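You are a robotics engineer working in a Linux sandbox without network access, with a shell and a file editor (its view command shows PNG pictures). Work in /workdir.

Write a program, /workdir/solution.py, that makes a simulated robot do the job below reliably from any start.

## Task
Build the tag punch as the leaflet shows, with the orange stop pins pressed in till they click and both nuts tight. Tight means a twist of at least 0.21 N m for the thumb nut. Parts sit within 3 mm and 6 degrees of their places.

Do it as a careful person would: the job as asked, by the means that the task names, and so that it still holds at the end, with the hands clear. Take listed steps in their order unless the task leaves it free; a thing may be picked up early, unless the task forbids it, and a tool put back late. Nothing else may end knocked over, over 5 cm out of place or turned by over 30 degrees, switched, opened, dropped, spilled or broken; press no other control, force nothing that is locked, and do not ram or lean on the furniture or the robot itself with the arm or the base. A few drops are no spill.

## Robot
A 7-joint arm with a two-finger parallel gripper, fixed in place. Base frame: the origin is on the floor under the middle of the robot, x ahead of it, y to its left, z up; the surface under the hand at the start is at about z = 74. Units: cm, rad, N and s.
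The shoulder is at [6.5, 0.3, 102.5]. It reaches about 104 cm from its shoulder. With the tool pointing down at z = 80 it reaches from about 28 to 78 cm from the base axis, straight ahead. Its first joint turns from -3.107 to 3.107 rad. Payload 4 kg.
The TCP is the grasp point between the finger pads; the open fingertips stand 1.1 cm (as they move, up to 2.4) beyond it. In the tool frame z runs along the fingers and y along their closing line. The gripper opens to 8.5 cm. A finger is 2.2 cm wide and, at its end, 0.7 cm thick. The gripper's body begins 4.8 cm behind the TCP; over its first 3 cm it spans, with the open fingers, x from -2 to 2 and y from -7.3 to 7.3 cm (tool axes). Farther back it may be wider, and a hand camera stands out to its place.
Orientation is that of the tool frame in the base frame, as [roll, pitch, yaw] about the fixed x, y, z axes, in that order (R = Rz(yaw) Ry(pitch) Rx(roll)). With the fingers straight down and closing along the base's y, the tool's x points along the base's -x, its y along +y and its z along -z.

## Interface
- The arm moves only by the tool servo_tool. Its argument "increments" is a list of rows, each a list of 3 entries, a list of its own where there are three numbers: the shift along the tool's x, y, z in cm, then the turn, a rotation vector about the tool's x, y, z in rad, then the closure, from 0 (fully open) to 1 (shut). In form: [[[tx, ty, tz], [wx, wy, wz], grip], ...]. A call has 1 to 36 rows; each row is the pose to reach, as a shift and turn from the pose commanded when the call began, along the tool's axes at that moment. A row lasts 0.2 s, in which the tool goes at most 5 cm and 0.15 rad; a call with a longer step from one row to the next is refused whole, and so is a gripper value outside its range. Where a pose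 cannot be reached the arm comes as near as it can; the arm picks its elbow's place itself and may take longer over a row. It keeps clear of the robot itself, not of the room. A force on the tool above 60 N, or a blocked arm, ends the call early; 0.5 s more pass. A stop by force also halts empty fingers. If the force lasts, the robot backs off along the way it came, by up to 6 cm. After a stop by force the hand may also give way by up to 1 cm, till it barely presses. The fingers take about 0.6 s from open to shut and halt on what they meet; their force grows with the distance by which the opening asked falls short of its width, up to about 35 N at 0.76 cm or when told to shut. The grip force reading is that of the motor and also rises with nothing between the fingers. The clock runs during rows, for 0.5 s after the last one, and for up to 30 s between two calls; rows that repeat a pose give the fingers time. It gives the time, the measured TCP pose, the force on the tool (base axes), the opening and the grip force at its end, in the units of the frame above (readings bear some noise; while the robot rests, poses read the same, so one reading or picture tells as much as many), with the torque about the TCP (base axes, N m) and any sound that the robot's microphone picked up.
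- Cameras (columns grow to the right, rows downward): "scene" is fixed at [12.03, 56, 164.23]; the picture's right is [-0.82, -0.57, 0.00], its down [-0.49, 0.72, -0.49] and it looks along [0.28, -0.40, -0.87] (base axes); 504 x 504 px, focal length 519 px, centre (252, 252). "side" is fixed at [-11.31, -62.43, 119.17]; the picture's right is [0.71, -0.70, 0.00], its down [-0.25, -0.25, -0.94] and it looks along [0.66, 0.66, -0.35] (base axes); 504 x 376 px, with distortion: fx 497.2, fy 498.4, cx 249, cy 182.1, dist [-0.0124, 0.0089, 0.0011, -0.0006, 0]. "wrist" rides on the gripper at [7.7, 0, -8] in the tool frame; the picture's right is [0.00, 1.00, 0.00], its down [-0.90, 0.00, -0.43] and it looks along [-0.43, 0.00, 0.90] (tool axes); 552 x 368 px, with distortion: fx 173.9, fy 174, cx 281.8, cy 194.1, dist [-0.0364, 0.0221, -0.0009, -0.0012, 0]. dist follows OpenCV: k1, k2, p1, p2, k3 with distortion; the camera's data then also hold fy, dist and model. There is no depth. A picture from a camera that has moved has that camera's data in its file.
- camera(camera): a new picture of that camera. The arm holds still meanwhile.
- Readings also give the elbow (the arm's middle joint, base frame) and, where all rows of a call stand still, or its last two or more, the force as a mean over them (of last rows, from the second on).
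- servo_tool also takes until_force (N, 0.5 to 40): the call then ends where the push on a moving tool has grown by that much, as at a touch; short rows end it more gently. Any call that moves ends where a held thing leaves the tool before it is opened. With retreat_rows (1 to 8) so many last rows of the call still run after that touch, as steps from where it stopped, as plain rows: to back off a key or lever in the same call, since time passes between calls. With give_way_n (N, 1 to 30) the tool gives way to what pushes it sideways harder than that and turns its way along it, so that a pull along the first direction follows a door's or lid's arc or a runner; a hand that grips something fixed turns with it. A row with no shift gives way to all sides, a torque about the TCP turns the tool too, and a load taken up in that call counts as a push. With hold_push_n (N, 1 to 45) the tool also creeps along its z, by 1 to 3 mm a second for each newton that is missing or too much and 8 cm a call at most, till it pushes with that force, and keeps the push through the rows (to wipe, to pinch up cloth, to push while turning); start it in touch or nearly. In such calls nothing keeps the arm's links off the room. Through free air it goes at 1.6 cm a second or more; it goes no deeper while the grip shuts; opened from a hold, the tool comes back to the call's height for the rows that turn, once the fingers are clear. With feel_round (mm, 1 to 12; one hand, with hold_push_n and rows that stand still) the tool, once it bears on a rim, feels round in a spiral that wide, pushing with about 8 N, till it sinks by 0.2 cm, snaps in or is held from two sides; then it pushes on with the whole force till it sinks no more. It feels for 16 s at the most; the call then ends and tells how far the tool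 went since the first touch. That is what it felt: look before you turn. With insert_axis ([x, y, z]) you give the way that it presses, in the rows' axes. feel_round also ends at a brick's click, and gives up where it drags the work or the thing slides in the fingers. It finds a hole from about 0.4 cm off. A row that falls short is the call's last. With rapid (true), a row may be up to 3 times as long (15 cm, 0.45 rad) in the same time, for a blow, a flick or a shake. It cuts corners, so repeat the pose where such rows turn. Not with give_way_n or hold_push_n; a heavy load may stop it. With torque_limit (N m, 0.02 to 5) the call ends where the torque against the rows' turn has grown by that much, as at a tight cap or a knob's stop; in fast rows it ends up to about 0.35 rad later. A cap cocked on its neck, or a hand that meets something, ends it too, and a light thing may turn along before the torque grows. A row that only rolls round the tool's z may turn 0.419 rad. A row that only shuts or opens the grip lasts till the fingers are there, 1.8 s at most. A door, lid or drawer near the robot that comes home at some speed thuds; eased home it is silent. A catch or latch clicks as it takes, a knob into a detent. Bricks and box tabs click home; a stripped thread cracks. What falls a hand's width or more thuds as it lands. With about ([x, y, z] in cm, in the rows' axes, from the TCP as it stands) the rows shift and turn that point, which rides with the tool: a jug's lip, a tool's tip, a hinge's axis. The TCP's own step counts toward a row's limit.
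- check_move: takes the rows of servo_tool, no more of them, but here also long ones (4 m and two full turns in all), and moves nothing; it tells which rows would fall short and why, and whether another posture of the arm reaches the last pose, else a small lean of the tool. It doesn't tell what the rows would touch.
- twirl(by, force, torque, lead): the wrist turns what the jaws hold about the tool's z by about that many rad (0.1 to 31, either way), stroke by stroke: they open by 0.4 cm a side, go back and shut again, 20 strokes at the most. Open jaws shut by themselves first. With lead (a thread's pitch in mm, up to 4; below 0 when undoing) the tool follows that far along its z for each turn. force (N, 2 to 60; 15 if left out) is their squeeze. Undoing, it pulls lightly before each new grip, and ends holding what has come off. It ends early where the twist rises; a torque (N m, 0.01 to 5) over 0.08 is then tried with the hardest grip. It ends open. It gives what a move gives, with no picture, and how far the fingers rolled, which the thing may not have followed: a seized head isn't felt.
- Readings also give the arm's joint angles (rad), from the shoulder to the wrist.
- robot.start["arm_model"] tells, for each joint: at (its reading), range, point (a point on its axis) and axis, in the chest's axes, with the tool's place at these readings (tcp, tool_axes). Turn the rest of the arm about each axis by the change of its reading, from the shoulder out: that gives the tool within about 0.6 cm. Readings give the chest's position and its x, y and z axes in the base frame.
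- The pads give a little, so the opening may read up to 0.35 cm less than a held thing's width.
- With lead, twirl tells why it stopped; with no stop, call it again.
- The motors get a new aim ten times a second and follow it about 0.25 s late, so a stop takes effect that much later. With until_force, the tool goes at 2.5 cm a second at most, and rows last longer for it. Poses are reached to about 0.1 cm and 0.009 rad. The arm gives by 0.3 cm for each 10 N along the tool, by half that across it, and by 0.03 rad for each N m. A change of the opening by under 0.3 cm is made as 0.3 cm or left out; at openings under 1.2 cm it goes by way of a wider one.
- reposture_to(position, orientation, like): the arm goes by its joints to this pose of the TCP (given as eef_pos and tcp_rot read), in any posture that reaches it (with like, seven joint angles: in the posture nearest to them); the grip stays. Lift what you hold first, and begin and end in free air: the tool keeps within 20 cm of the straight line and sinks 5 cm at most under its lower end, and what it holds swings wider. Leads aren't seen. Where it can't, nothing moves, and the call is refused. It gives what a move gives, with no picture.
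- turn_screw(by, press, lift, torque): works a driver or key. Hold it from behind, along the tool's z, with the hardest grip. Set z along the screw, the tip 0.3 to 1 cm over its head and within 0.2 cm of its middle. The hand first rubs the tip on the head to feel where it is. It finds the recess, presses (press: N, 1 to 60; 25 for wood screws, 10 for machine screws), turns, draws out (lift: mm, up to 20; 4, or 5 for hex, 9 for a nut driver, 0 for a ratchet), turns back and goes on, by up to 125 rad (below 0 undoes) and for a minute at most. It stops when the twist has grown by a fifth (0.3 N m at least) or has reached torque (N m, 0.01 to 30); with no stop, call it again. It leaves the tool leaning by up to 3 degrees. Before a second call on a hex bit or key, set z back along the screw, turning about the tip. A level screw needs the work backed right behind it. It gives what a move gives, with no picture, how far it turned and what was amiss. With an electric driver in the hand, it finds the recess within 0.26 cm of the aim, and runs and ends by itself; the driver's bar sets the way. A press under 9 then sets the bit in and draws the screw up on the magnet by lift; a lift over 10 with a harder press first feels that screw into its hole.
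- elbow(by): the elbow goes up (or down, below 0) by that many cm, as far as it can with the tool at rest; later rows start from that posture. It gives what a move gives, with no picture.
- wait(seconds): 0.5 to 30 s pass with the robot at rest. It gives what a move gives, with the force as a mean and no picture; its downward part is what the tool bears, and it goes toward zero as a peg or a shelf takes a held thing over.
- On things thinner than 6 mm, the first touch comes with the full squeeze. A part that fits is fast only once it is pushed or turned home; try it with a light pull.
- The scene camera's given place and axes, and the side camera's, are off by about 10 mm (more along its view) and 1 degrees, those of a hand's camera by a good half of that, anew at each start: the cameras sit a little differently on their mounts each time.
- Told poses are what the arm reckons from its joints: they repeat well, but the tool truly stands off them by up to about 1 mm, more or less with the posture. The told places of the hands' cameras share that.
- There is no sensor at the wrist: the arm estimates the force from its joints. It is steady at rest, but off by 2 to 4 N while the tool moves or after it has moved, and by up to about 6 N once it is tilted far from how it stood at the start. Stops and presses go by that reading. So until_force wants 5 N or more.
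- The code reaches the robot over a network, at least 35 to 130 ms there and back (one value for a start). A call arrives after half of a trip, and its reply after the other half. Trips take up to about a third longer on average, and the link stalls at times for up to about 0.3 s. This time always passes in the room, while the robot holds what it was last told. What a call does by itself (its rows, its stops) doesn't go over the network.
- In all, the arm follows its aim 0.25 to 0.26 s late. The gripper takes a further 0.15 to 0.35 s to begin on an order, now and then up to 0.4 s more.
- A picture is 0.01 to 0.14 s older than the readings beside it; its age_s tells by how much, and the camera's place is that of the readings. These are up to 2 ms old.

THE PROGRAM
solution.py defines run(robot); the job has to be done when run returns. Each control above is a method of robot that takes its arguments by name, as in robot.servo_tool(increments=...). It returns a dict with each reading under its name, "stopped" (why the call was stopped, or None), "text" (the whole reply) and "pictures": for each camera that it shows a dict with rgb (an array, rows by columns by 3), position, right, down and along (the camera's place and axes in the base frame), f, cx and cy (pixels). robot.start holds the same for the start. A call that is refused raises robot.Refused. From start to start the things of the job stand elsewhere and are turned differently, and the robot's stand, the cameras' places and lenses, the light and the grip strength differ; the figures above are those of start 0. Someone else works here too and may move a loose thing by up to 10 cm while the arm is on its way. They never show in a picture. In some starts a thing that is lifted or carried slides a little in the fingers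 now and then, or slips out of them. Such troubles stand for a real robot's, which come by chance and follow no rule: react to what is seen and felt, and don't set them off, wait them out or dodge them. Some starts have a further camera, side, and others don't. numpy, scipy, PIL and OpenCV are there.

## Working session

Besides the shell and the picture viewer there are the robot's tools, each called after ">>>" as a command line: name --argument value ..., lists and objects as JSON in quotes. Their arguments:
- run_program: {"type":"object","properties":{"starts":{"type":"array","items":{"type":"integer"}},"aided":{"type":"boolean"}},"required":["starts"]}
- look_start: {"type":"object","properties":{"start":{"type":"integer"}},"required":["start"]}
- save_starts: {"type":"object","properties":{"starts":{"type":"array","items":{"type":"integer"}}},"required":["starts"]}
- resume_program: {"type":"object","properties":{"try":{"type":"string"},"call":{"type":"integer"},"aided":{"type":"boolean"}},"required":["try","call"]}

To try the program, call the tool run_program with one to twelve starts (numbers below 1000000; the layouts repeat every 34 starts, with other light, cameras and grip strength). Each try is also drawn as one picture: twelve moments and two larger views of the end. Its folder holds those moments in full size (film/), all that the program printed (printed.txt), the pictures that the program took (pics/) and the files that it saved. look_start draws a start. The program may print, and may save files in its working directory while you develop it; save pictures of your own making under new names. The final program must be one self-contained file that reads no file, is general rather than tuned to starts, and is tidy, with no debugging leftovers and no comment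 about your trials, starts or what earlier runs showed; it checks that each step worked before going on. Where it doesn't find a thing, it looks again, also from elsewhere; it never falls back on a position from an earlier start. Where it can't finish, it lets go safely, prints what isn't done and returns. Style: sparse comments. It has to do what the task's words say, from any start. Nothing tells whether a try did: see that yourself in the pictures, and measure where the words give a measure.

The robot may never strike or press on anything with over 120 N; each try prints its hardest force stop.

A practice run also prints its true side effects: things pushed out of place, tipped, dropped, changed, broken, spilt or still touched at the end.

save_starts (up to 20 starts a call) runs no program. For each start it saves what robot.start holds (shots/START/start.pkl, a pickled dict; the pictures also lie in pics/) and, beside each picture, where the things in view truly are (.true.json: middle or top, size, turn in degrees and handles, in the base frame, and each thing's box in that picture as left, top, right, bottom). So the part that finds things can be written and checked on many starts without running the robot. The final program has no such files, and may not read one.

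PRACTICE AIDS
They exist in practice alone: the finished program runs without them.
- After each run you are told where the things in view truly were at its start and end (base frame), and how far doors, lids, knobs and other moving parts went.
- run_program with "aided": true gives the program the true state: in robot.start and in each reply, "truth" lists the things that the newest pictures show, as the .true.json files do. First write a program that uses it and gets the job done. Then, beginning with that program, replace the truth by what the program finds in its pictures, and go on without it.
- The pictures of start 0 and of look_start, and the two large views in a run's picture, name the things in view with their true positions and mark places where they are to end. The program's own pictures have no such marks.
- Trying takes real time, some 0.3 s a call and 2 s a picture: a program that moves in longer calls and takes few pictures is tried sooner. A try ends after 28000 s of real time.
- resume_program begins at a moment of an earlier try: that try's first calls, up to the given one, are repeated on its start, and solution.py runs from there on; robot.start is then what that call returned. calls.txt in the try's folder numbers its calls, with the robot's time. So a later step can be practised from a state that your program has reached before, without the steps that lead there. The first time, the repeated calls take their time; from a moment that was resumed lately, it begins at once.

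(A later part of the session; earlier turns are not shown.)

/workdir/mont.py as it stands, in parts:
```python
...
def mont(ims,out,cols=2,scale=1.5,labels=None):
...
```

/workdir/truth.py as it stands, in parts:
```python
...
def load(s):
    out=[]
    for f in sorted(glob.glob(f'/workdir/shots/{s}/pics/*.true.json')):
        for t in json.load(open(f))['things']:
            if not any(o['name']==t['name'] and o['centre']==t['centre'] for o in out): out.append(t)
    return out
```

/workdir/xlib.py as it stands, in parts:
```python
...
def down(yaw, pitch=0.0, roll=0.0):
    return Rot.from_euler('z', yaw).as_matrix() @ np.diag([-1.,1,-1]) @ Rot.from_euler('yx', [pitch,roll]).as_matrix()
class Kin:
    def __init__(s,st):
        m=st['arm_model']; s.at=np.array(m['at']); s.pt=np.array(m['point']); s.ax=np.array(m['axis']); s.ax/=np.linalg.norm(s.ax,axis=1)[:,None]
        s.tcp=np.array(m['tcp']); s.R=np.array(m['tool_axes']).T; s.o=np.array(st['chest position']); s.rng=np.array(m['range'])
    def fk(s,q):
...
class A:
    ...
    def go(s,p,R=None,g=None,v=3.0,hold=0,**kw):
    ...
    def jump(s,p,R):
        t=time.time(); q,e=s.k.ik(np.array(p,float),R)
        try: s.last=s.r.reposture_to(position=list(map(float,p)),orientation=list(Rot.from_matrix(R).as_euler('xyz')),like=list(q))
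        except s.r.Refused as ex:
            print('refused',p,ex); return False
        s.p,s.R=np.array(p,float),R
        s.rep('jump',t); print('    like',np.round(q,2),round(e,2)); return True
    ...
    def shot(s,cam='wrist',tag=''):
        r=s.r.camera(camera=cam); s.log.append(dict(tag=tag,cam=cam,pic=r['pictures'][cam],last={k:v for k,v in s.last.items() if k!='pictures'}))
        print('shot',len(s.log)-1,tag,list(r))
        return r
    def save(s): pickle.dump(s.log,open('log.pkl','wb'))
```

View /workdir/v/o.png

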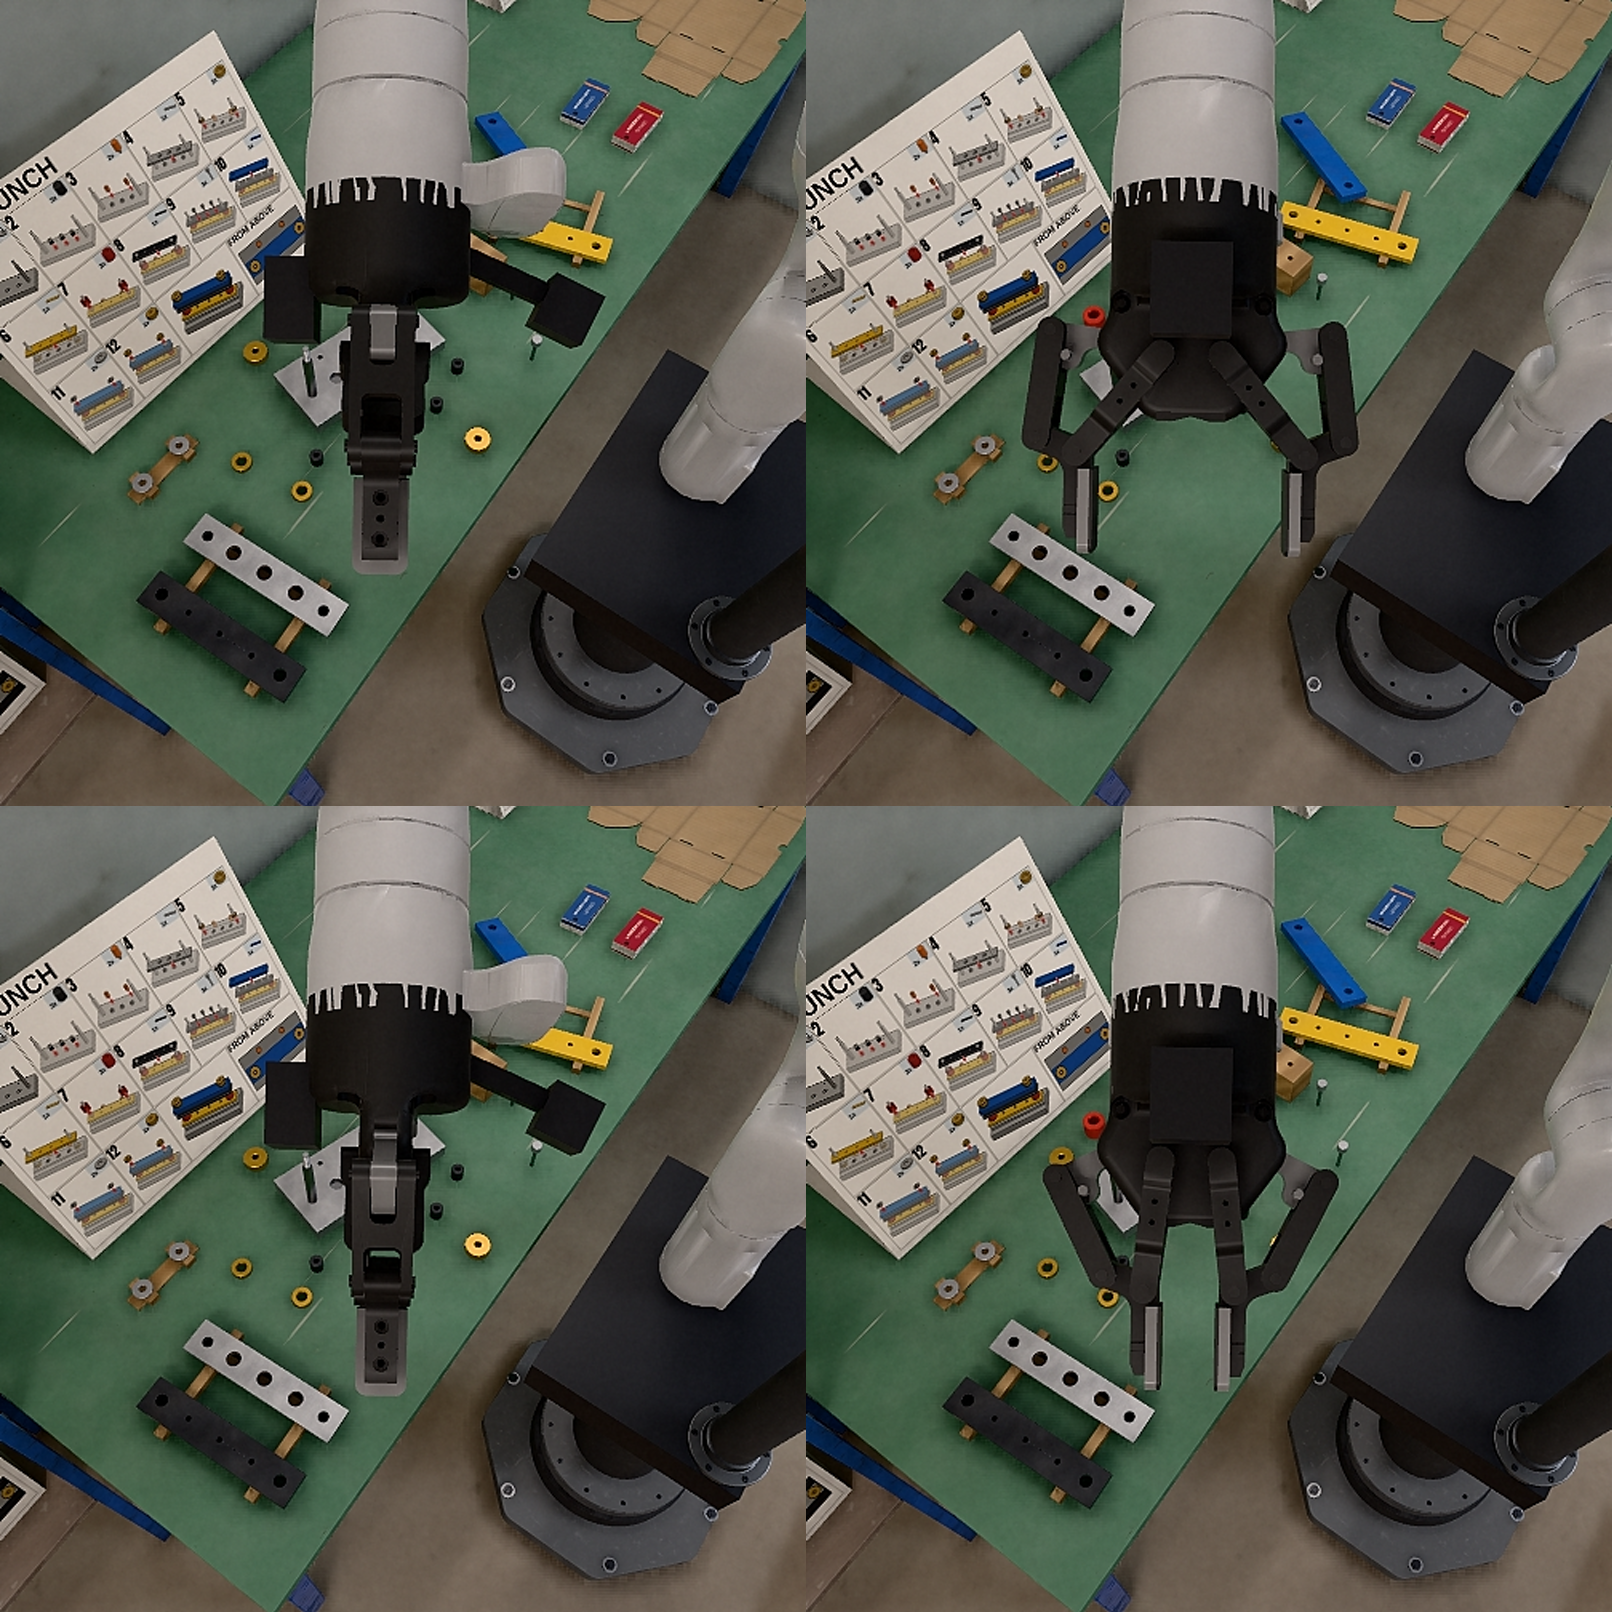

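```bash
cd /workdir; python3 -c "
import pickle,mont
L=pickle.load(open('runs/005_start0/log.pkl','rb'))
mont.mont([L[i]['pic']['rgb'][...,::-1][20:270,120:440].copy() for i in (1,4,7,8)],'v/o.png',2,2.8)
"
```

```text
(no output)
```

View /workdir/v/o.png

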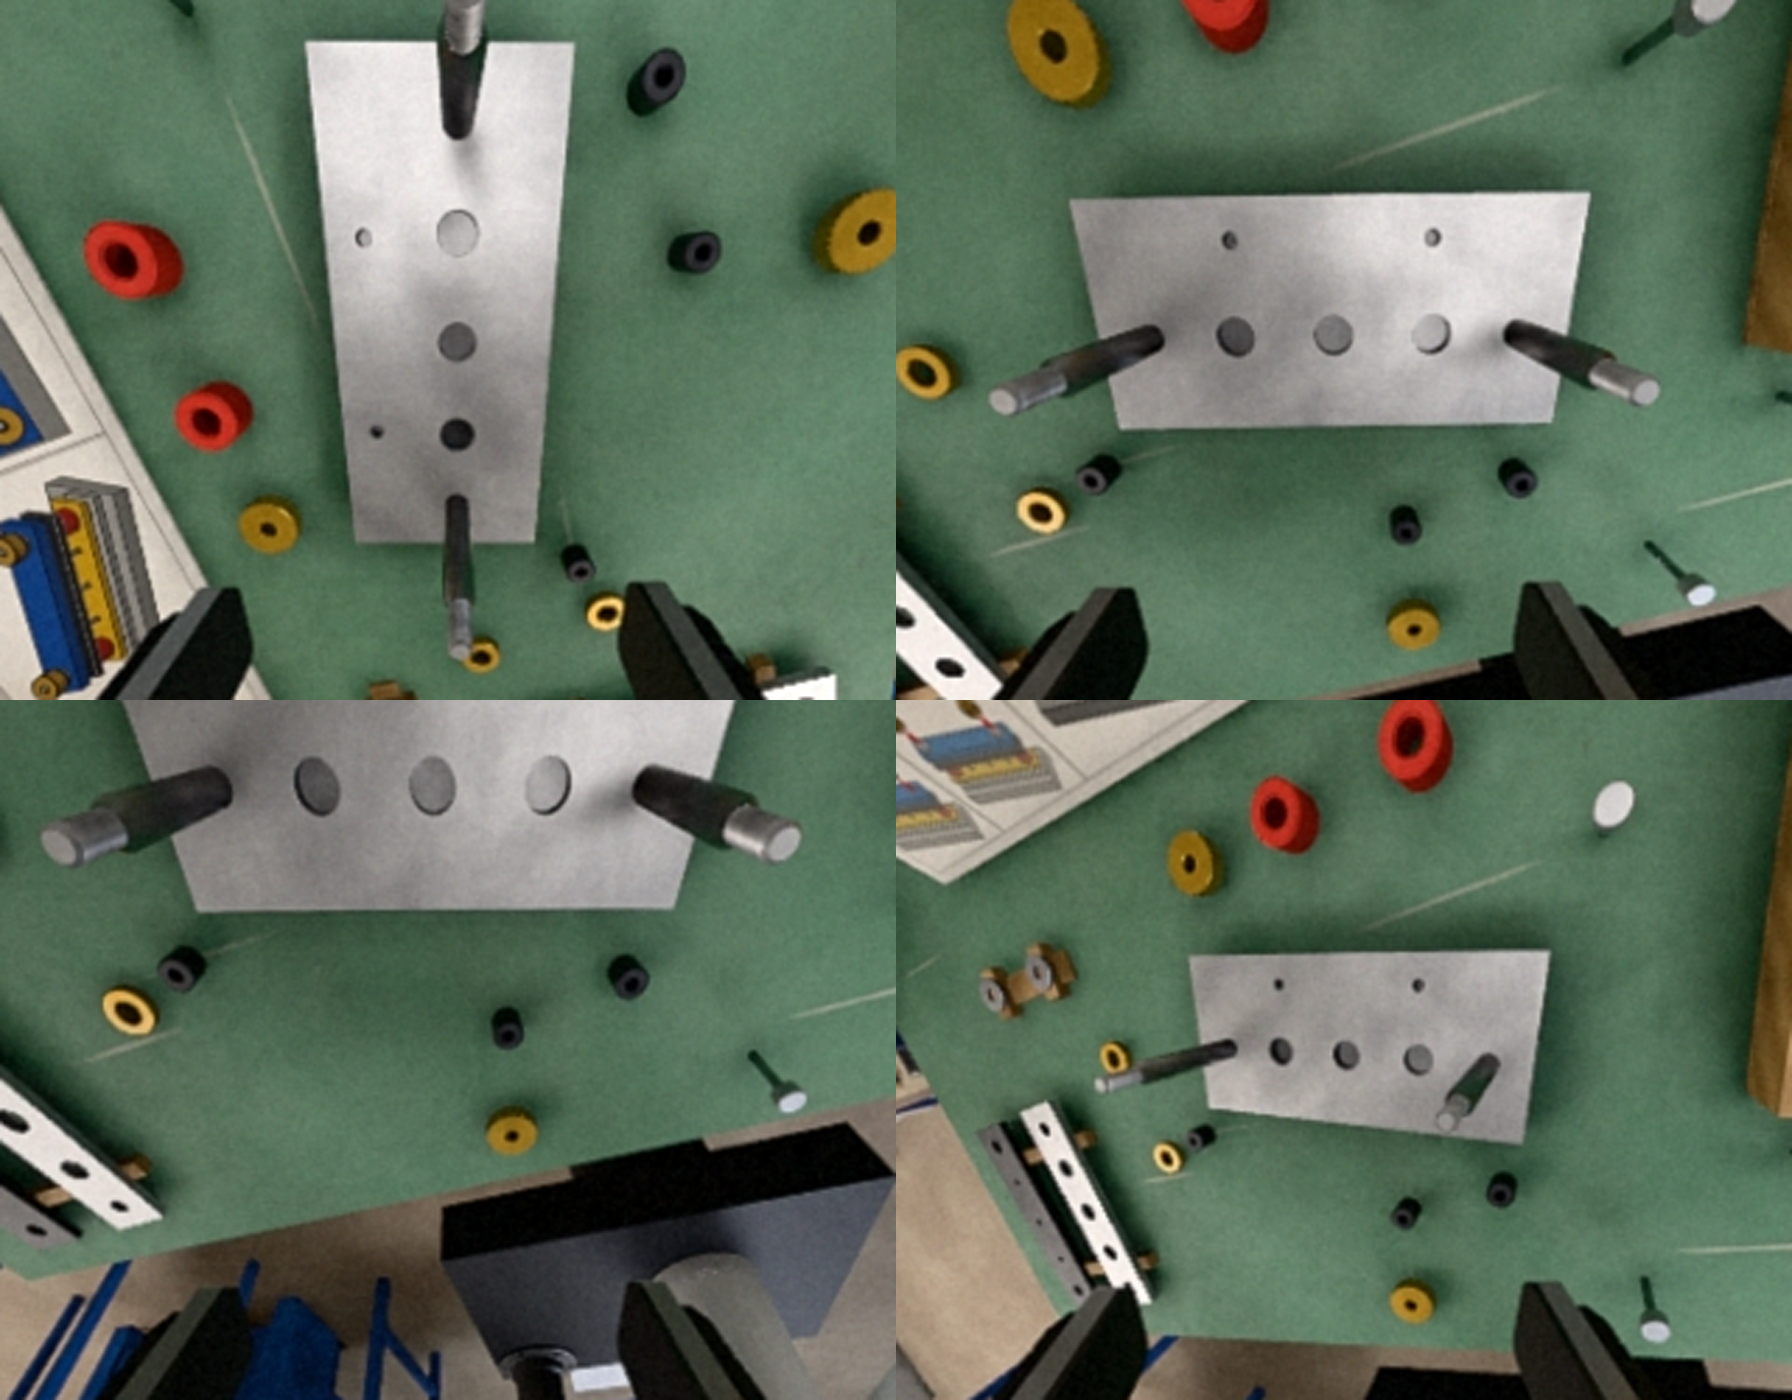

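```bash
cd /workdir; cat > xv.py <<'E'
import numpy as np, cv2, pickle
from scipy.spatial.transform import Rotation as Rot
from scipy.optimize import least_squares
class V:
    def __init__(s,pic):
        s.rgb=pic['rgb']; s.im=cv2.GaussianBlur(s.rgb.astype(np.float32),(0,0),0.5)
        R=np.array([pic['right'],pic['down'],pic['along']]).T; u,_,vt=np.linalg.svd(R); s.R0=u@vt
        s.p0=np.array(pic['position'],float); s.f=np.array([pic['f'],pic.get('fy',pic['f'])]); s.c=np.array([pic['cx'],pic['cy']]); s.d=np.array(pic.get('dist',np.zeros(5)))
    def pose(s,cal): return s.p0+s.R0@cal[:3], s.R0@Rot.from_rotvec(cal[3:6]).as_matrix()
    def proj(s,X,cal):
        p,R=s.pose(cal); Y=(X-p)@R; x=Y[:,0]/Y[:,2]; y=Y[:,1]/Y[:,2]; r=x*x+y*y
        k1,k2,p1,p2,_=s.d; f=s.f; c=s.c-.5
        if len(cal)>6: f=f*(1+cal[6]); c=c+cal[7:9]; k1=k1+cal[9]
        g=1+k1*r+k2*r*r
        return np.c_[x*g+2*p1*x*y+p2*(r+2*x*x),y*g+p1*(r+2*y*y)+2*p2*x*y]*f+c
    def edges(s,X,T,cal,L):
        u=s.proj(X,cal); t=s.proj(X+T*.01,cal)-u; t/=np.linalg.norm(t,axis=1)[:,None]; n=np.c_[t[:,1],-t[:,0]]
        o=np.arange(-L-1,L+1.01,.25); P=(u[:,None]+o[None,:,None]*n[:,None]).astype(np.float32)
        pr=cv2.remap(s.im,P[...,0],P[...,1],cv2.INTER_CUBIC)
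        g=np.linalg.norm(pr[:,4:]-pr[:,:-4],axis=2); oo=o[2:-2]
        k=np.argmax(g[:,2:-2],1)+2; i=np.arange(len(u)); a,b,c=g[i,k-2],g[i,k],g[i,k+2]
        off=oo[k]+.5*np.clip(.5*(a-c)/np.minimum(a-2*b+c,-1e-6),-1,1)
        H,W=s.im.shape[:2]
        ok=(b>12)&(b>=a)&(b>=c)&(u[:,0]>L+2)&(u[:,0]<W-L-3)&(u[:,1]>L+2)&(u[:,1]<H-L-3)
        return u+off[:,None]*n,n,ok
def circ(c,r,n=24):
    a=np.arange(n)*2*np.pi/n; e=np.c_[np.cos(a),np.sin(a),0*a]
    return np.array(c)+r*e,np.c_[-e[:,1],e[:,0],0*a]
def line(a,b,n):
    a=np.array(a,float);b=np.array(b,float);k=(np.arange(n)+.5)/n
    return a+k[:,None]*(b-a),np.tile((b-a)/np.linalg.norm(b-a),(n,1))
def rect(x0,x1,y0,y1,z,d=.4):
    c=[(x0,y0,z),(x1,y0,z),(x1,y1,z),(x0,y1,z)]; n=[int((x1-x0)/d),int((y1-y0)/d)]
    return [line(c[i],c[(i+1)%4],n[i%2]) for i in range(4)]
def sil(c,r,z0,z1,cam,n=6):
    d=np.array(cam[:2])-c[:2]; D=np.linalg.norm(d); a=np.arctan2(d[1],d[0]); b=np.arccos(min(1,r/D))
    return [line([c[0]+r*np.cos(t),c[1]+r*np.sin(t),z0],[c[0]+r*np.cos(t),c[1]+r*np.sin(t),z1],n) for t in (a-b,a+b)]
def cat(L): return np.vstack([l[0] for l in L]),np.vstack([l[1] for l in L])
def fit(views,model,par,free,Ls=(5,3,2,1.5),show=None,verbose=True):
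    """model(par,view,campos)->X,T in world; par dict incl cal c0..c9"""
    def cal(p): return np.array([p.get(f'c{i}',0.) for i in range(10)])
    par=dict(par)
    for k in free: par.setdefault(k,0.)
    for L in Ls:
        cams=[v.pose(cal(par))[0] for v in views]
        M=[v.edges(*model(par,i,cams[i]),cal(par),L) for i,v in enumerate(views)]
        def res(x):
            p=dict(par); p.update(zip(free,x)); c=cal(p)
            return [(((v.proj(model(p,i,cams[i])[0],c)-q)*n).sum(1))[ok] for i,(v,(q,n,ok)) in enumerate(zip(views,M))]
        r=least_squares(lambda x:np.concatenate(res(x)),[par[k] for k in free],loss='cauchy',f_scale=L/6,x_scale='jac',max_nfev=15)
        par.update(zip(free,r.x))
    if verbose:
        print('med',[round(float(np.median(abs(e))),2) for e in res(r.x)])
        sd=np.sqrt(np.diag(np.linalg.pinv(r.jac.T@r.jac)))*.2
        print(' '.join(f'{k}={par[k]:.4f}({e:.3f})' for k,e in zip(free,sd)))
    if show is not None:
        out=[]
        for i in show:
            v=views[i]; u=v.proj(model(par,i,cams[i])[0],cal(par)); S=6
            lo=np.clip(u.min(0)-12,0,None).astype(int); hi=np.minimum(u.max(0)+12,[552,368]).astype(int)
            S=int(min(10,850/max(hi-lo)))
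            im=cv2.resize(v.rgb[lo[1]:hi[1],lo[0]:hi[0],::-1],None,fx=S,fy=S,interpolation=cv2.INTER_CUBIC)
            for w in (u-lo+.5)*S: cv2.circle(im,(int(w[0]),int(w[1])),1,(255,0,255),-1)
            out.append(im)
        import mont; mont.mont(out,'/workdir/v/o.png',min(len(out),3 if max(o.shape[1] for o in out)<620 else 2),1)
    return par
def Rz(a): return Rot.from_euler('z',a).as_matrix()
E
cat > g1.py <<'E'
from xv import *
L=pickle.load(open('runs/005_start0/log.pkl','rb')); views=[V(l['pic']) for l in L if l['tag']=='base']
def model(p,i,cam,full=True):
    R=Rz(p['a']); t=np.array([p['x'],p['y'],74]); cam=(cam-t)@R
    E=rect(-p['l'],p['l'],-p['w'],p['w'],p['h'])
    if p['full']:
      for s in (-1,0,1): E.append(circ([s*p['bx'],p['by'],p['h']],p['br']))
      for s in (-1,1):
        E.append(circ([s*p['px'],p['py'],p['h']],p['pr'],12))
        c=np.array([s*p['qx'],p['qy'],p['qh']])
        E+=sil(c,p['qr'],p['h']+1,8.5,cam)
        if p['full']>1: E.append(circ(c,p['tr'],16)); E+=sil(c,p['sr'],10.5,11.7,cam,3)
    X,T=cat(E); return X@R.T+t,T@R.T
p=dict(x=47.1,y=12.1,a=np.radians(-106),l=10,w=4.6,h=2,full=0,bx=4,by=-.6,br=.85,px=4,py=3,pr=.3,qx=7.8,qy=-.6,qh=12.1,qr=.6,tr=.35,sr=.4)
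C=[f'c{i}' for i in range(6)]
p=fit(views,model,p,C+['x','y','a','h'],Ls=(10,7,5,3))
p=fit(views,model,p,C+['x','y','a','h','l','w'],Ls=(2,1.5))
p['full']=1
p=fit(views,model,p,['bx','by','br','px','py','pr','qx','qy','qr'],Ls=(5,3,2))
p['full']=2
p=fit(views,model,p,C+['x','y','a','h','l','w','bx','by','br','px','py','pr','qx','qy','qr','qh','tr','sr'],Ls=(3,2,1.5),show=[4,7])
pickle.dump(p,open('p_base.pkl','wb'))
p=fit(views,model,p,C+['c6','c7','c8','c9','x','y','a','h','l','w'],Ls=(1.5,1.5))
E
time python3 g1.py
```

```text
med [0.08, 0.11, 0.1, 0.14, 0.17, 0.13, 0.18, 0.13, 0.18, 0.12, 0.1, 0.08, 0.2, 0.13, 0.1]
c0=0.4441(0.008) c1=0.1298(0.007) c2=0.5120(0.005) c3=-0.0020(0.000) c4=0.0009(0.000) c5=0.0151(0.000) x=46.9703(0.001) y=12.1760(0.001) a=-1.8536(0.000) h=2.1995(0.006)Traceback (most recent call last):
  File "/workdir/g1.py", line 17, in <module>
    p=fit(views,model,p,C+['x','y','a','h','l','w'],Ls=(2,1.5))
  File "/workdir/xv.py", line 50, in fit
    r=least_squares(lambda x:np.concatenate(res(x)),[par[k] for k in free],loss='cauchy',f_scale=L/6,x_scale='jac',max_nfev=15)
    return func(*args, **kwargs)
    vector_fun = VectorFunction(
        fun_wrapped,
    ...<6 lines>...
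        workers=workers
    )
    self.J, dct = approx_derivative(
                  ~~~~~~~~~~~~~~~~~^
        self.fun_wrapped, self.x, f0=self.f, **finite_diff_options
        ^^^^^^^^^^^^^^^^^^^^^^^^^^^^^^^^^^^^^^^^^^^^^^^^^^^^^^^^^^
    )
    ^
    J, _nfev = _dense_difference(fun_wrapped, x0, f0, h,
               ~~~~~~~~~~~~~~~~~^^^^^^^^^^^^^^^^^^^^^^^^
                             use_one_sided, method,
                             ^^^^^^^^^^^^^^^^^^^^^^
                             mf)
                             ^^^
    df = [f_eval - f0 for f_eval in f_evals]
                                    ^^^^^^^
    f = np.atleast_1d(self.fun(x, *self.args, **self.kwargs))
                      ~~~~~~~~^^^^^^^^^^^^^^^^^^^^^^^^^^^^^^
    return np.atleast_1d(self.fun(x))
                         ~~~~~~~~^^^
    return self.f(x, *self.args, **self.kwargs)
           ~~~~~~^^^^^^^^^^^^^^^^^^^^^^^^^^^^^^
  File "/workdir/xv.py", line 50, in <lambda>
    r=least_squares(lambda x:np.concatenate(res(x)),[par[k] for k in free],loss='cauchy',f_scale=L/6,x_scale='jac',max_nfev=15)
                                            ~~~^^^
  File "/workdir/xv.py", line 49, in res
    return [(((v.proj(model(p,i,cams[i])[0],c)-q)*n).sum(1))[ok] for i,(v,(q,n,ok)) in enumerate(zip(views,M))]
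               ~~~~~~~~~~~~~~~~~~~~~~~~~~~~~~~^~
ValueError: operands could not be broadcast together with shapes (146,2) (144,2) 

real	0m1.105s
user	0m1.490s
sys	0m0.165s
```

View /workdir/v/o.png

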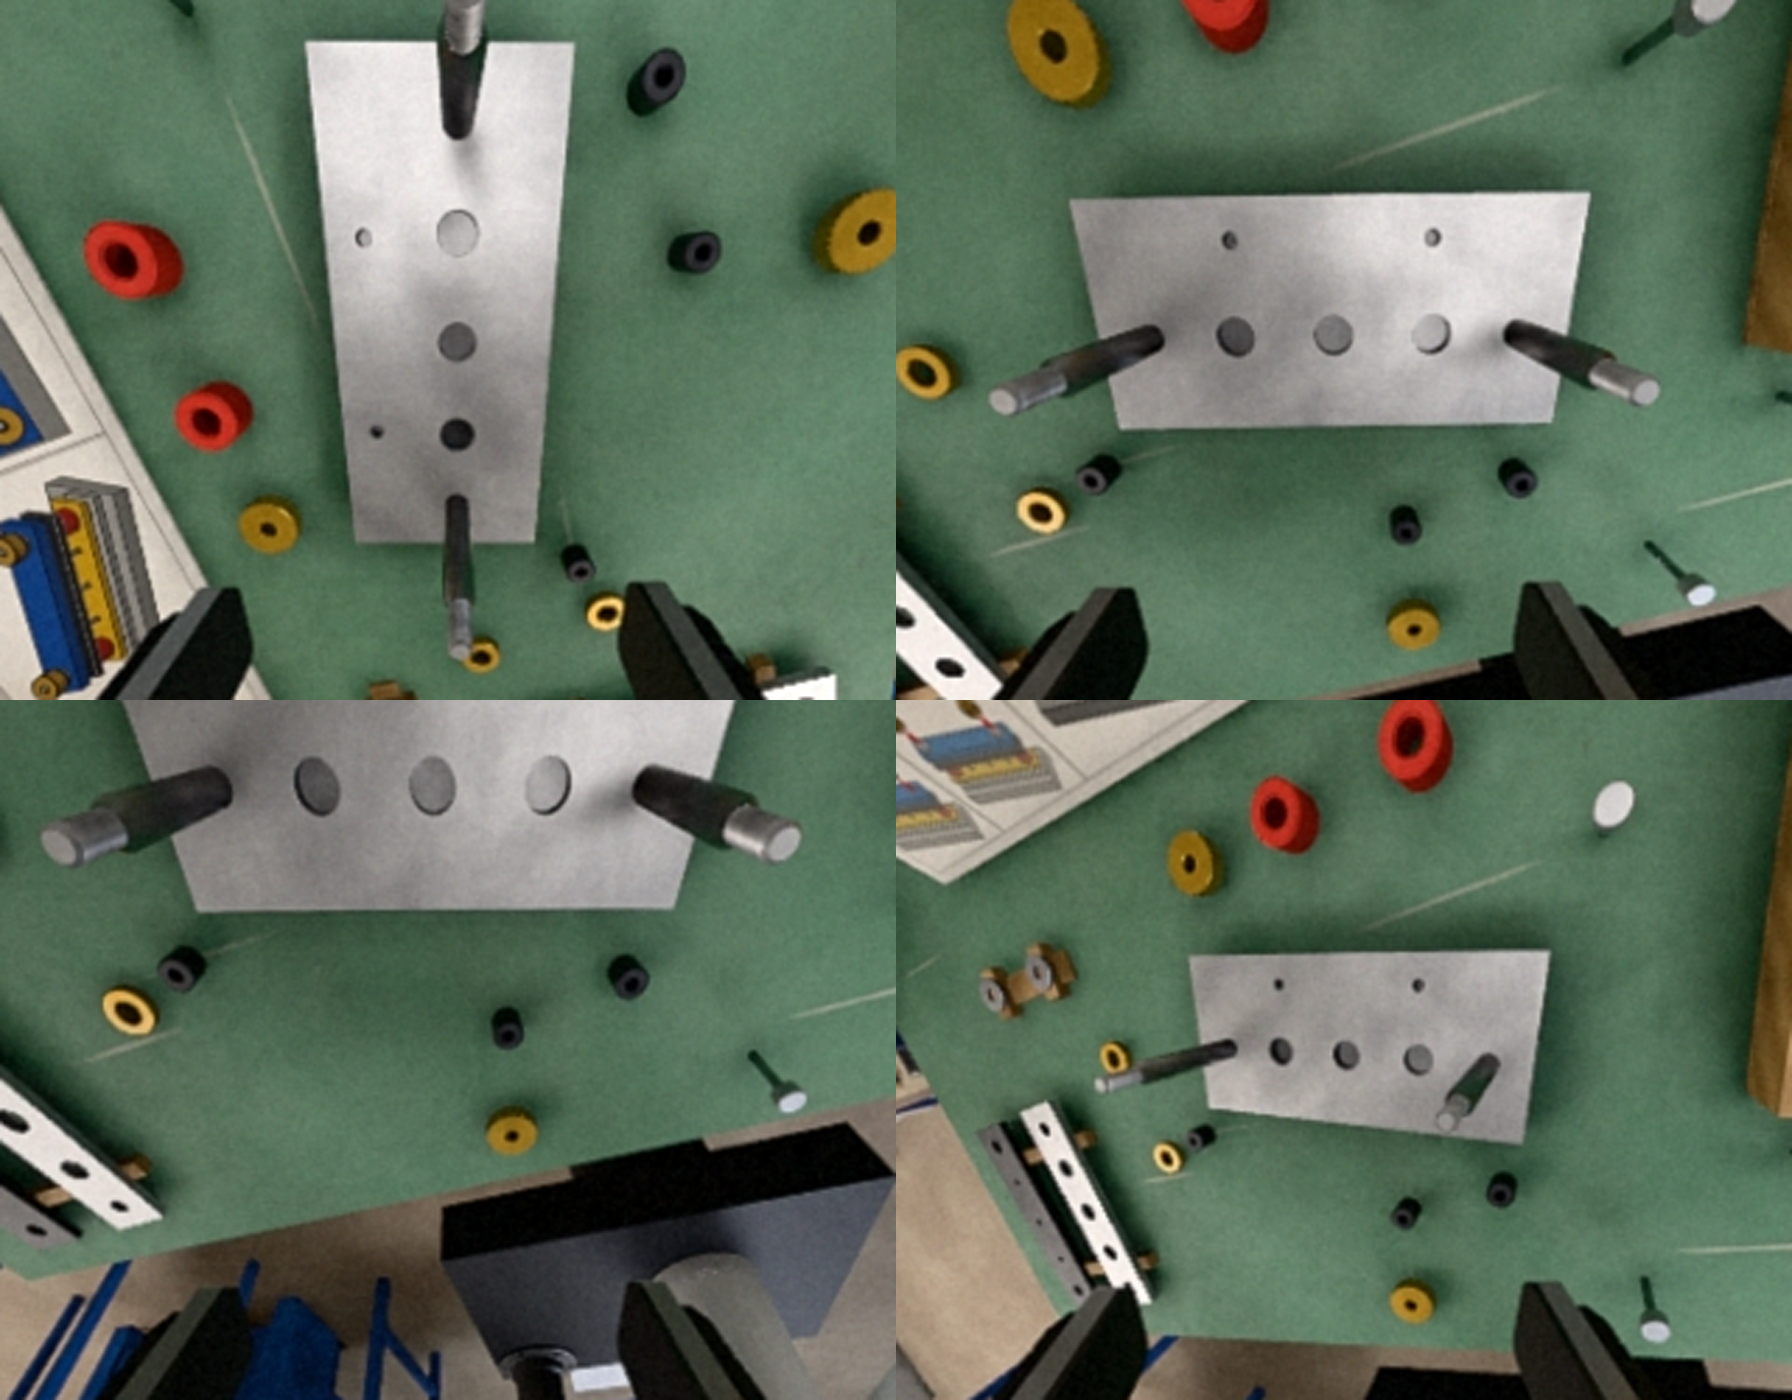

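```bash
cd /workdir; sed -i 's/def rect(x0,x1,y0,y1,z,d=.4):/def rect(x0,x1,y0,y1,z,n=(48,20)):/; s/; n=\[int((x1-x0)\/d),int((y1-y0)\/d)\]//' xv.py; time python3 g1.py 2>&1 | tail -12
```

```text
med [0.07, 0.11, 0.09, 0.15, 0.17, 0.13, 0.18, 0.13, 0.19, 0.11, 0.09, 0.09, 0.21, 0.14, 0.1]
c0=0.4481(0.008) c1=0.1330(0.007) c2=0.5117(0.005) c3=-0.0019(0.000) c4=0.0007(0.000) c5=0.0152(0.000) x=46.9704(0.001) y=12.1760(0.001) a=-1.8537(0.000) h=2.2007(0.006)
med [0.08, 0.12, 0.07, 0.11, 0.15, 0.09, 0.18, 0.1, 0.21, 0.09, 0.07, 0.09, 0.17, 0.11, 0.09]
c0=0.4397(0.010) c1=0.1102(0.009) c2=0.5216(0.007) c3=-0.0025(0.000) c4=0.0011(0.000) c5=0.0150(0.000) x=46.9700(0.001) y=12.1761(0.002) a=-1.8535(0.000) h=2.1796(0.010) l=9.9938(0.004) w=4.6094(0.002)
med [0.1, 0.16, 0.11, 0.13, 0.16, 0.13, 0.17, 0.16, 0.19, 0.13, 0.11, 0.13, 0.19, 0.14, 0.14]
bx=4.1632(0.002) by=-0.6082(0.002) br=0.8141(0.001) px=4.0012(0.003) py=3.0889(0.003) pr=0.2949(0.002) qx=7.7984(0.003) qy=-0.5969(0.002) qr=0.5785(0.001)
med [0.12, 0.17, 0.12, 0.13, 0.16, 0.14, 0.17, 0.16, 0.2, 0.14, 0.11, 0.13, 0.18, 0.18, 0.15]
c0=0.4518(0.003) c1=0.1283(0.005) c2=0.5238(0.004) c3=-0.0019(0.000) c4=0.0007(0.000) c5=0.0147(0.000) x=46.9691(0.001) y=12.1748(0.001) a=-1.8534(0.000) h=2.1741(0.007) l=9.9962(0.003) w=4.6104(0.002) bx=4.1652(0.002) by=-0.6087(0.002) br=0.8141(0.001) px=4.0029(0.003) py=3.0905(0.003) pr=0.2945(0.002) qx=7.7975(0.003) qy=-0.5904(0.002) qr=0.5783(0.002) qh=12.1258(0.006) tr=0.2989(0.001) sr=0.3930(0.003)
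med [0.1, 0.16, 0.13, 0.13, 0.16, 0.14, 0.18, 0.16, 0.2, 0.14, 0.12, 0.12, 0.18, 0.16, 0.15]
c0=0.4503(0.003) c1=0.1282(0.004) c2=0.5311(0.008) c3=-0.0026(0.001) c4=0.0005(0.000) c5=0.0147(0.000) c6=-0.0006(0.000) c7=-0.0506(0.062) c8=0.1353(0.103) c9=-0.0003(0.001) x=46.9694(0.001) y=12.1751(0.001) a=-1.8534(0.000) h=2.1718(0.006) l=9.9972(0.003) w=4.6112(0.001)
real	0m6.069s
user	0m9.962s
sys	0m0.085s
```

View /workdir/v/o.png

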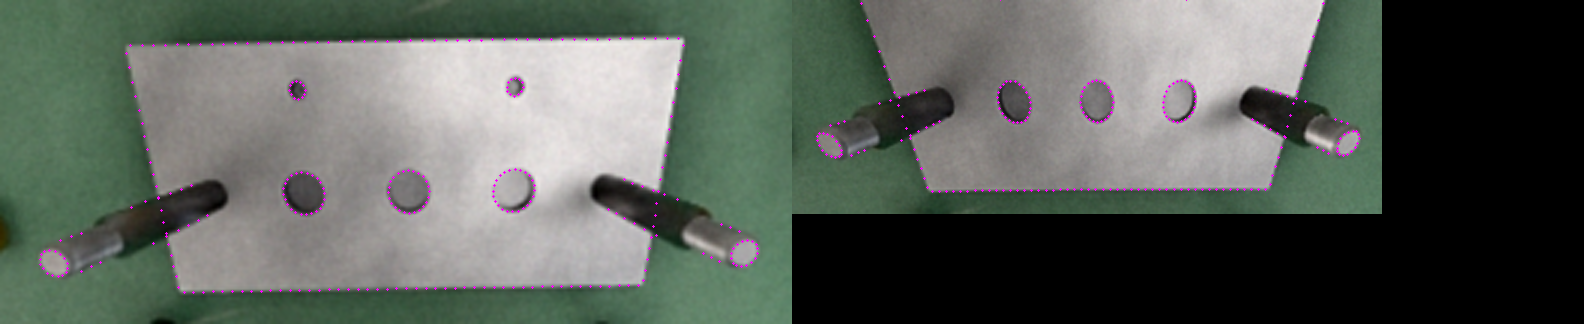

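```bash
cd /workdir; python3 -c "
import pickle,numpy as np,truth
for s in range(34):
    d=pickle.load(open(f'shots/{s}/start.pkl','rb')); o=''
    for c in ('scene','side'):
        p=d['pictures'][c]['position']; o+=' %s r%.0f az%.0f z%.0f |'%(c,np.hypot(p[0]-6,p[1]),np.degrees(np.arctan2(p[1],p[0]-6)),p[2])
    T=truth.load(s); aa=[np.degrees(np.arctan2(t['centre'][1],t['centre'][0]-6)) for t in T]; rr=[np.hypot(t['centre'][1],t['centre'][0]-6) for t in T]
    print(s,o,'parts az %.0f..%.0f'%(min(aa),max(aa)),[(t['name'][:8],round(r)) for t,r in zip(T,rr) if r>72 or r<27], 'q7 %.1f'%d['joint angles'][6], np.round(d['tcp_rot'],1))
"
cat > solution.py <<'E'
import sys; sys.path.insert(0,'/workdir')
from xlib import *
def run(robot):
    a=A(robot)
    try:
        a.go(a.p,g=0.7)
        a.jump([45,12,104],down(np.pi))
        def around(tag,c,h,L):
            for k,(yaw,off,pitch) in enumerate(L):
                R=down(yaw,pitch); p=np.array([c[0],c[1],h])-down(yaw)[:,0]*off
                if k==0: a.go([*a.p[:2],98]); a.jump([*p[:2],98],R)
                a.go(p,R,hold=1); a.shot(tag=tag)
        around('nut',(28.3,10.2),81,[(1.6,0,0),(1.6,7.7,0),(3.14,3,0),(4.7,0,0),(4.7,4,0)])
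        around('button',(43.4,25.9),81,[(2.2,0,0),(3.0,0,0),(3.0,4,0),(4.3,0,0),(4.3,3,0)])
        around('collar',(42.3,30.1),81,[(2.2,0,0),(3.0,0,0),(3.0,4,0),(4.3,0,0),(4.3,6,0)])
        around('washer',(57.6,36.8),81,[(0.9,0,0),(0.9,5,0),(1.6,0,0),(1.6,5,0),(2.4,2,0)])
        around('dplate',(39.1,44.3),87,[(1.6,0,0),(1.6,7,0),(3.14,0,0),(3.14,7,0),(4.7,0,0),(4.7,7,0)])
        around('punch',(29.9,-1.4),83,[(1.6,0,0),(1.6,4,0),(3.14,-3,0),(4.7,-3,0),(4.7,4,0)])
        around('pin',(56.5,-8.5),85,[(4.7,0,0),(4.7,4,0),(5.7,0,0),(5.7,5,0)])
        around('block',(48,-9),90,[(4.7,0,0),(4.7,8,0),(3.14,3,0),(1.6,3,0)])
        around('splate',(44,-24),88,[(1.6,0,0),(1.6,7,0),(3.14,0,0),(3.14,7,0),(4.7,0,0),(4.7,7,0)])
        around('spring',(58.5,8.9),90,[(1.6,0,0),(1.6,6,0),(0.6,3,0)])
        a.go([*a.p[:2],104])
        around('leaf',(50,15),106,[(1.6,0,0),(3.14,0,0),(4.7,0,0)])
    finally: a.save()
E
```

```text
0  scene r56 az84 z164 | side r65 az-105 z119 | parts az -34..56 [('hole pun', 24)] q7 2.5 [-3.1  0.  -3.1]
1  scene r68 az-33 z149 | side r84 az125 z127 | parts az 8..92 [] q7 2.0 [-3.1  0.  -3.1]
2  scene r42 az-35 z168 | side r69 az-58 z115 | parts az 6..84 [('spacer c', 76)] q7 1.7 [3.1 0.  3.1]
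3  scene r72 az96 z163 | side r81 az124 z113 | parts az 8..79 [('die butt', 72), ('spacer c', 73), ('washer', 76), ('rubber s', 84)] q7 1.6 [ 3.1  0.  -3.1]
4  scene r41 az123 z167 | side r76 az133 z115 | parts az 0..84 [('hole pun', 79), ('rubber s', 80)] q7 2.5 [ 3.1  0.  -3.1]
5  scene r70 az-30 z137 | side r84 az148 z112 | parts az 9..95 [('washer', 78)] q7 2.1 [ 3.1  0.  -3.1]
6  scene r46 az-48 z158 | side r74 az142 z116 | parts az 7..87 [('punch pl', 72)] q7 2.1 [3.1 0.  3.1]
7  scene r64 az-10 z170 | side r69 az152 z111 | parts az 17..85 [('head pla', 78), ('washer', 75)] q7 2.6 [3.1 0.  3.1]
8  scene r100 az145 z156 | side r69 az-44 z115 | parts az 12..85 [('die plat', 74), ('punch pl', 79), ('washer', 74)] q7 2.5 [ 3.1  0.  -3.1]
9  scene r53 az-34 z154 | side r88 az135 z120 | parts az 5..95 [] q7 2.3 [3.1 0.  3.1]
10  scene r69 az132 z139 | side r85 az-14 z126 | parts az 10..87 [('punch pl', 77), ('hole pun', 73), ('washer', 78), ('rubber s', 85)] q7 2.5 [-3.1  0.   3.1]
11  scene r67 az-38 z189 | side r102 az128 z107 | parts az 20..94 [('punch pl', 74), ('washer', 75)] q7 1.5 [ 3.1  0.  -3.1]
12  scene r71 az126 z157 | side r115 az147 z131 | parts az 13..89 [('punch pl', 73)] q7 2.5 [ 3.1  0.  -3.1]
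13  scene r59 az-19 z153 | side r88 az-70 z119 | parts az 19..93 [('punch pl', 75)] q7 1.4 [ 3.1  0.  -3.1]
14  scene r27 az-77 z219 | side r73 az-110 z113 | parts az -36..51 [] q7 2.2 [ 3.1  0.  -3.1]
15  scene r71 az-74 z160 | side r80 az89 z115 | parts az -56..41 [('die butt', 23), ('hole pun', 27)] q7 2.5 [-3.1 -0.   3.1]
16  scene r80 az-87 z193 | side r69 az95 z120 | parts az -50..55 [('hole pun', 26)] q7 2.4 [ 3.1  0.  -3.1]
17  scene r85 az83 z136 | side r54 az-84 z124 | parts az -29..50 [('punch pl', 73), ('spacer c', 85), ('washer', 80)] q7 2.4 [ 3.1  0.  -3.1]
18  scene r53 az-33 z144 | side r95 az126 z127 | parts az 16..95 [('punch pl', 73)] q7 1.2 [3.1 0.  3.1]
19  scene r55 az-26 z165 | side r85 az-35 z112 | parts az 6..96 [('spacer c', 82)] q7 1.6 [3.1 0.  3.1]
20  scene r65 az-37 z149 | side r81 az134 z116 | parts az 7..88 [] q7 1.8 [ 3.1  0.  -3.1]
21  scene r98 az142 z157 | side r66 az-55 z123 | parts az 14..82 [('head pla', 73), ('hole pun', 79), ('hole pun', 76), ('spacer c', 78), ('washer', 75)] q7 2.2 [3.1 0.  3.1]
22  scene r93 az121 z177 | side r78 az132 z106 | parts az 3..80 [] q7 2.6 [-3.1  0.   3.1]
23  scene r75 az137 z142 | side r79 az-46 z126 | parts az 11..99 [('spacer c', 76)] q7 1.8 [-3.1  0.  -3.1]
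24  scene r74 az115 z157 | side r85 az138 z105 | parts az 12..93 [('washer', 75)] q7 2.4 [ 3.1 -0.  -3.1]
25  scene r74 az125 z191 | side r76 az-41 z125 | parts az 2..85 [('hole pun', 73)] q7 2.4 [3.1 0.  3.1]
26  scene r77 az122 z152 | side r113 az147 z126 | parts az 7..90 [('rubber s', 81)] q7 2.4 [ 3.1  0.  -3.1]
27  scene r85 az-36 z181 | side r69 az-54 z112 | parts az 5..89 [] q7 2.1 [ 3.1  0.  -3.1]
28  scene r92 az135 z168 | side r92 az-28 z120 | parts az -0..84 [] q7 2.5 [-3.1  0.  -3.1]
29  scene r54 az119 z147 | side r85 az-97 z113 | parts az -46..44 [('die butt', 23), ('die butt', 23)] q7 -2.8 [ 3.1  0.  -3.1]
30  scene r97 az130 z178 | side r76 az-31 z131 | parts az 18..89 [('punch pl', 75), ('head pla', 72), ('washer', 76), ('rubber s', 75)] q7 2.5 [ 3.1  0.  -3.1]
31  scene r70 az-34 z143 | side r90 az132 z122 | parts az 8..95 [('spacer c', 74)] q7 1.7 [ 3.1  0.  -3.1]
32  scene r74 az142 z160 | side r139 az137 z127 | parts az 25..101 [('washer', 74)] q7 1.9 [3.1 0.  3.1]
33  scene r76 az123 z161 | side r104 az-54 z123 | parts az 22..95 [('punch pl', 75), ('hole pun', 72), ('washer', 78)] q7 2.5 [-3.1 -0.  -3.1]
```

>>> run_program --starts '[0]'

```text
start 0: the program ran to its end; ended at 204 s after 127 calls; force stops 0; side effects: none; picture: runs/006_start0/film.png
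truly, at the start (base frame, cm): punch base middle [47.1, 12.1, 80.1], turned -106.0 degrees; die plate middle [39.1, 40.4, 75.6], turned 3.0 degrees; stripper plate middle [39.2, -19.3, 75.6], turned 15.0 degrees; punch plate middle [38.7, 48.2, 75.6], turned 3.0 degrees; head plate middle [49.6, -29.8, 75.6], turned -31.0 degrees; die button middle [43.4, 25.9, 74.9], turned -74.0 degrees; hole punch middle [29.9, -1.4, 76.4], turned -9.0 degrees; die button middle [36.8, 5.5, 74.9], turned -19.0 degrees; hole punch middle [36.9, -8.1, 76.4], turned -45.0 degrees; die button middle [35.8, 11.7, 74.9], turned 170.0 degrees; hole punch middle [52.7, -1.5, 76.4], turned 91.0 degrees; spacer collar middle [42.3, 30.1, 74.4], turned -177.0 degrees; rubber spring middle [58.5, 5.4, 75.2], turned -40.0 degrees; washer middle [57.6, 40.2, 75.3], turned -91.0 degrees; spacer collar middle [50.4, 31.3, 74.4], turned 1.0 degrees; rubber spring middle [58.5, 12.4, 75.2], turned -116.0 degrees
truly, at the end (base frame, cm): punch base middle [47.1, 12.1, 80.1], turned -106.0 degrees; die plate middle [39.1, 40.4, 75.6], turned 3.0 degrees; stripper plate middle [39.2, -19.3, 75.6], turned 15.0 degrees; punch plate middle [38.7, 48.2, 75.6], turned 3.0 degrees; head plate middle [49.6, -29.8, 75.6], turned -31.0 degrees; die button middle [43.4, 25.9, 74.9], turned -74.0 degrees; hole punch middle [29.9, -1.4, 76.4], turned -9.0 degrees; die button middle [36.8, 5.5, 74.9], turned -19.0 degrees; hole punch middle [36.9, -8.1, 76.4], turned -45.0 degrees; die button middle [35.8, 11.7, 74.9], turned 170.0 degrees; hole punch middle [52.7, -1.5, 76.4], turned 91.0 degrees; spacer collar middle [42.3, 30.1, 74.4], turned -177.0 degrees; rubber spring middle [58.5, 5.4, 75.2],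 turned -40.0 degrees; washer middle [57.6, 40.2, 75.3], turned -91.0 degrees; spacer collar middle [50.4, 31.3, 74.4], turned 1.0 degrees; rubber spring middle [58.5, 12.4, 75.2], turned -116.0 degrees
ot 43 splate ['stopped', 'text', 'taken', 'pictures']
go [ 43.91 -31.    88.  ] err [-0.   -0.04 -0.05] [-0.004 -0.002  0.003] None t 171.7 F [-0.4, 1.8, 1.4] o 2.57 0.0 q [-1.15  0.73 -0.77  1.59  0.57  1.05  1.77] 1.7
shot 44 splate ['stopped', 'text', 'taken', 'pictures']
go [ 43.91 -31.    98.  ] err [-0.   -0.01 -0.01] [-0.004 -0.003  0.001] None t 173.5 F [-0.7, -0.9, 0.5] o 2.57 0.1 q [-1.17  0.62 -0.83  1.43  0.46  1.3   1.86] 1.8
jump [58.5  8.9 98. ] err [ 0.02  0.01 -0.05] [ 0.002  0.002 -0.001] None t 184.5 F [-0.9, -1.6, 2.5] o 2.57 0.1 q [ 0.17  0.58  0.01  1.28 -0.    1.28 -1.7 ] 11.1
    like [ 0.17  0.58  0.    1.27  0.    1.29 -1.71] 0.0
go [58.5  8.9 90. ] err [ 0.   -0.01 -0.04] [ 0.002  0.002 -0.001] None t 185.9 F [0.3, 0.5, 2.5] o 2.57 0.2 q [ 0.18  0.65  0.02  1.42 -0.01  1.07 -1.7 ] 1.9
shot 45 spring ['stopped', 'text', 'taken', 'pictures']
go [58.32 14.9  90.  ] err [-0.   -0.02 -0.04] [ 0.004  0.002 -0.001] None t 187.3 F [-0.2, -0.3, 2.0] o 2.57 0.0 q [ 0.29  0.68  0.02  1.37 -0.01  1.09 -1.81] 1.4
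shot 46 spring ['stopped', 'text', 'taken', 'pictures']
go [60.98 10.59 90.  ] err [-0.02  0.03  0.02] [0.002 0.002 0.001] None t 189.8 F [-0.2, 0.1, 1.7] o 2.57 0.2 q [ 0.35  0.72  0.29  1.3  -0.21  1.15 -2.58] 2.5
shot 47 spring ['stopped', 'text', 'taken', 'pictures']
go [ 60.98  10.59 104.  ] err [-0.01 -0.08  0.  ] [ 0.004 -0.    -0.001] None t 191.6 F [1.2, 1.3, 0.6] o 2.57 0.0 q [ 0.33  0.63  0.29  1.01 -0.17  1.53 -2.62] 1.7
go [60.98 10.59 98.  ] err [-0.02  0.02 -0.03] [ 0.002 -0.    -0.001] None t 192.6 F [-0.8, 0.0, 2.8] o 2.57 0.0 q [ 0.34  0.65  0.29  1.16 -0.18  1.35 -2.61] 1.1
jump [50. 15. 98.] err [0.03 0.   0.  ] [ 0.002  0.004 -0.003] None t 195.6 F [1.4, -1.2, 0.9] o 2.57 0.0 q [ 0.35  0.42  0.03  1.53 -0.01  1.18 -1.86] 3.2
    like [ 0.33  0.43 -0.    1.53  0.    1.18 -1.87] 0.0
go [ 50.  15. 106.] err [-0.02  0.01  0.  ] [ 0.002  0.004 -0.003] None t 197.0 F [-0.2, -0.1, 0.7] o 2.57 0.2 q [ 0.35  0.37  0.04  1.35 -0.01  1.42 -1.86] 1.6
shot 48 leaf ['stopped', 'text', 'taken', 'pictures']
go [ 50.  15. 106.] err [-0.01 -0.03  0.  ] [-0.004  0.001 -0.002] None t 200.2 F [-0.3, -1.1, 0.9] o 2.57 0.1 q [ 0.16  0.39 -0.25  1.34  0.1   1.42 -0.41] 3.4
shot 49 leaf ['stopped', 'text', 'taken', 'pictures']
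go [ 50.  15. 106.] err [ 0.01 -0.01 -0.07] [-0.002 -0.002 -0.002] None t 203.6 F [-0.3, 1.4, 2.0] o 2.57 0.0 q [-0.05  0.44 -0.6   1.33  0.25  1.44  1.02] 3.1
shot 50 leaf ['stopped', 'text', 'taken', 'pictures']
```

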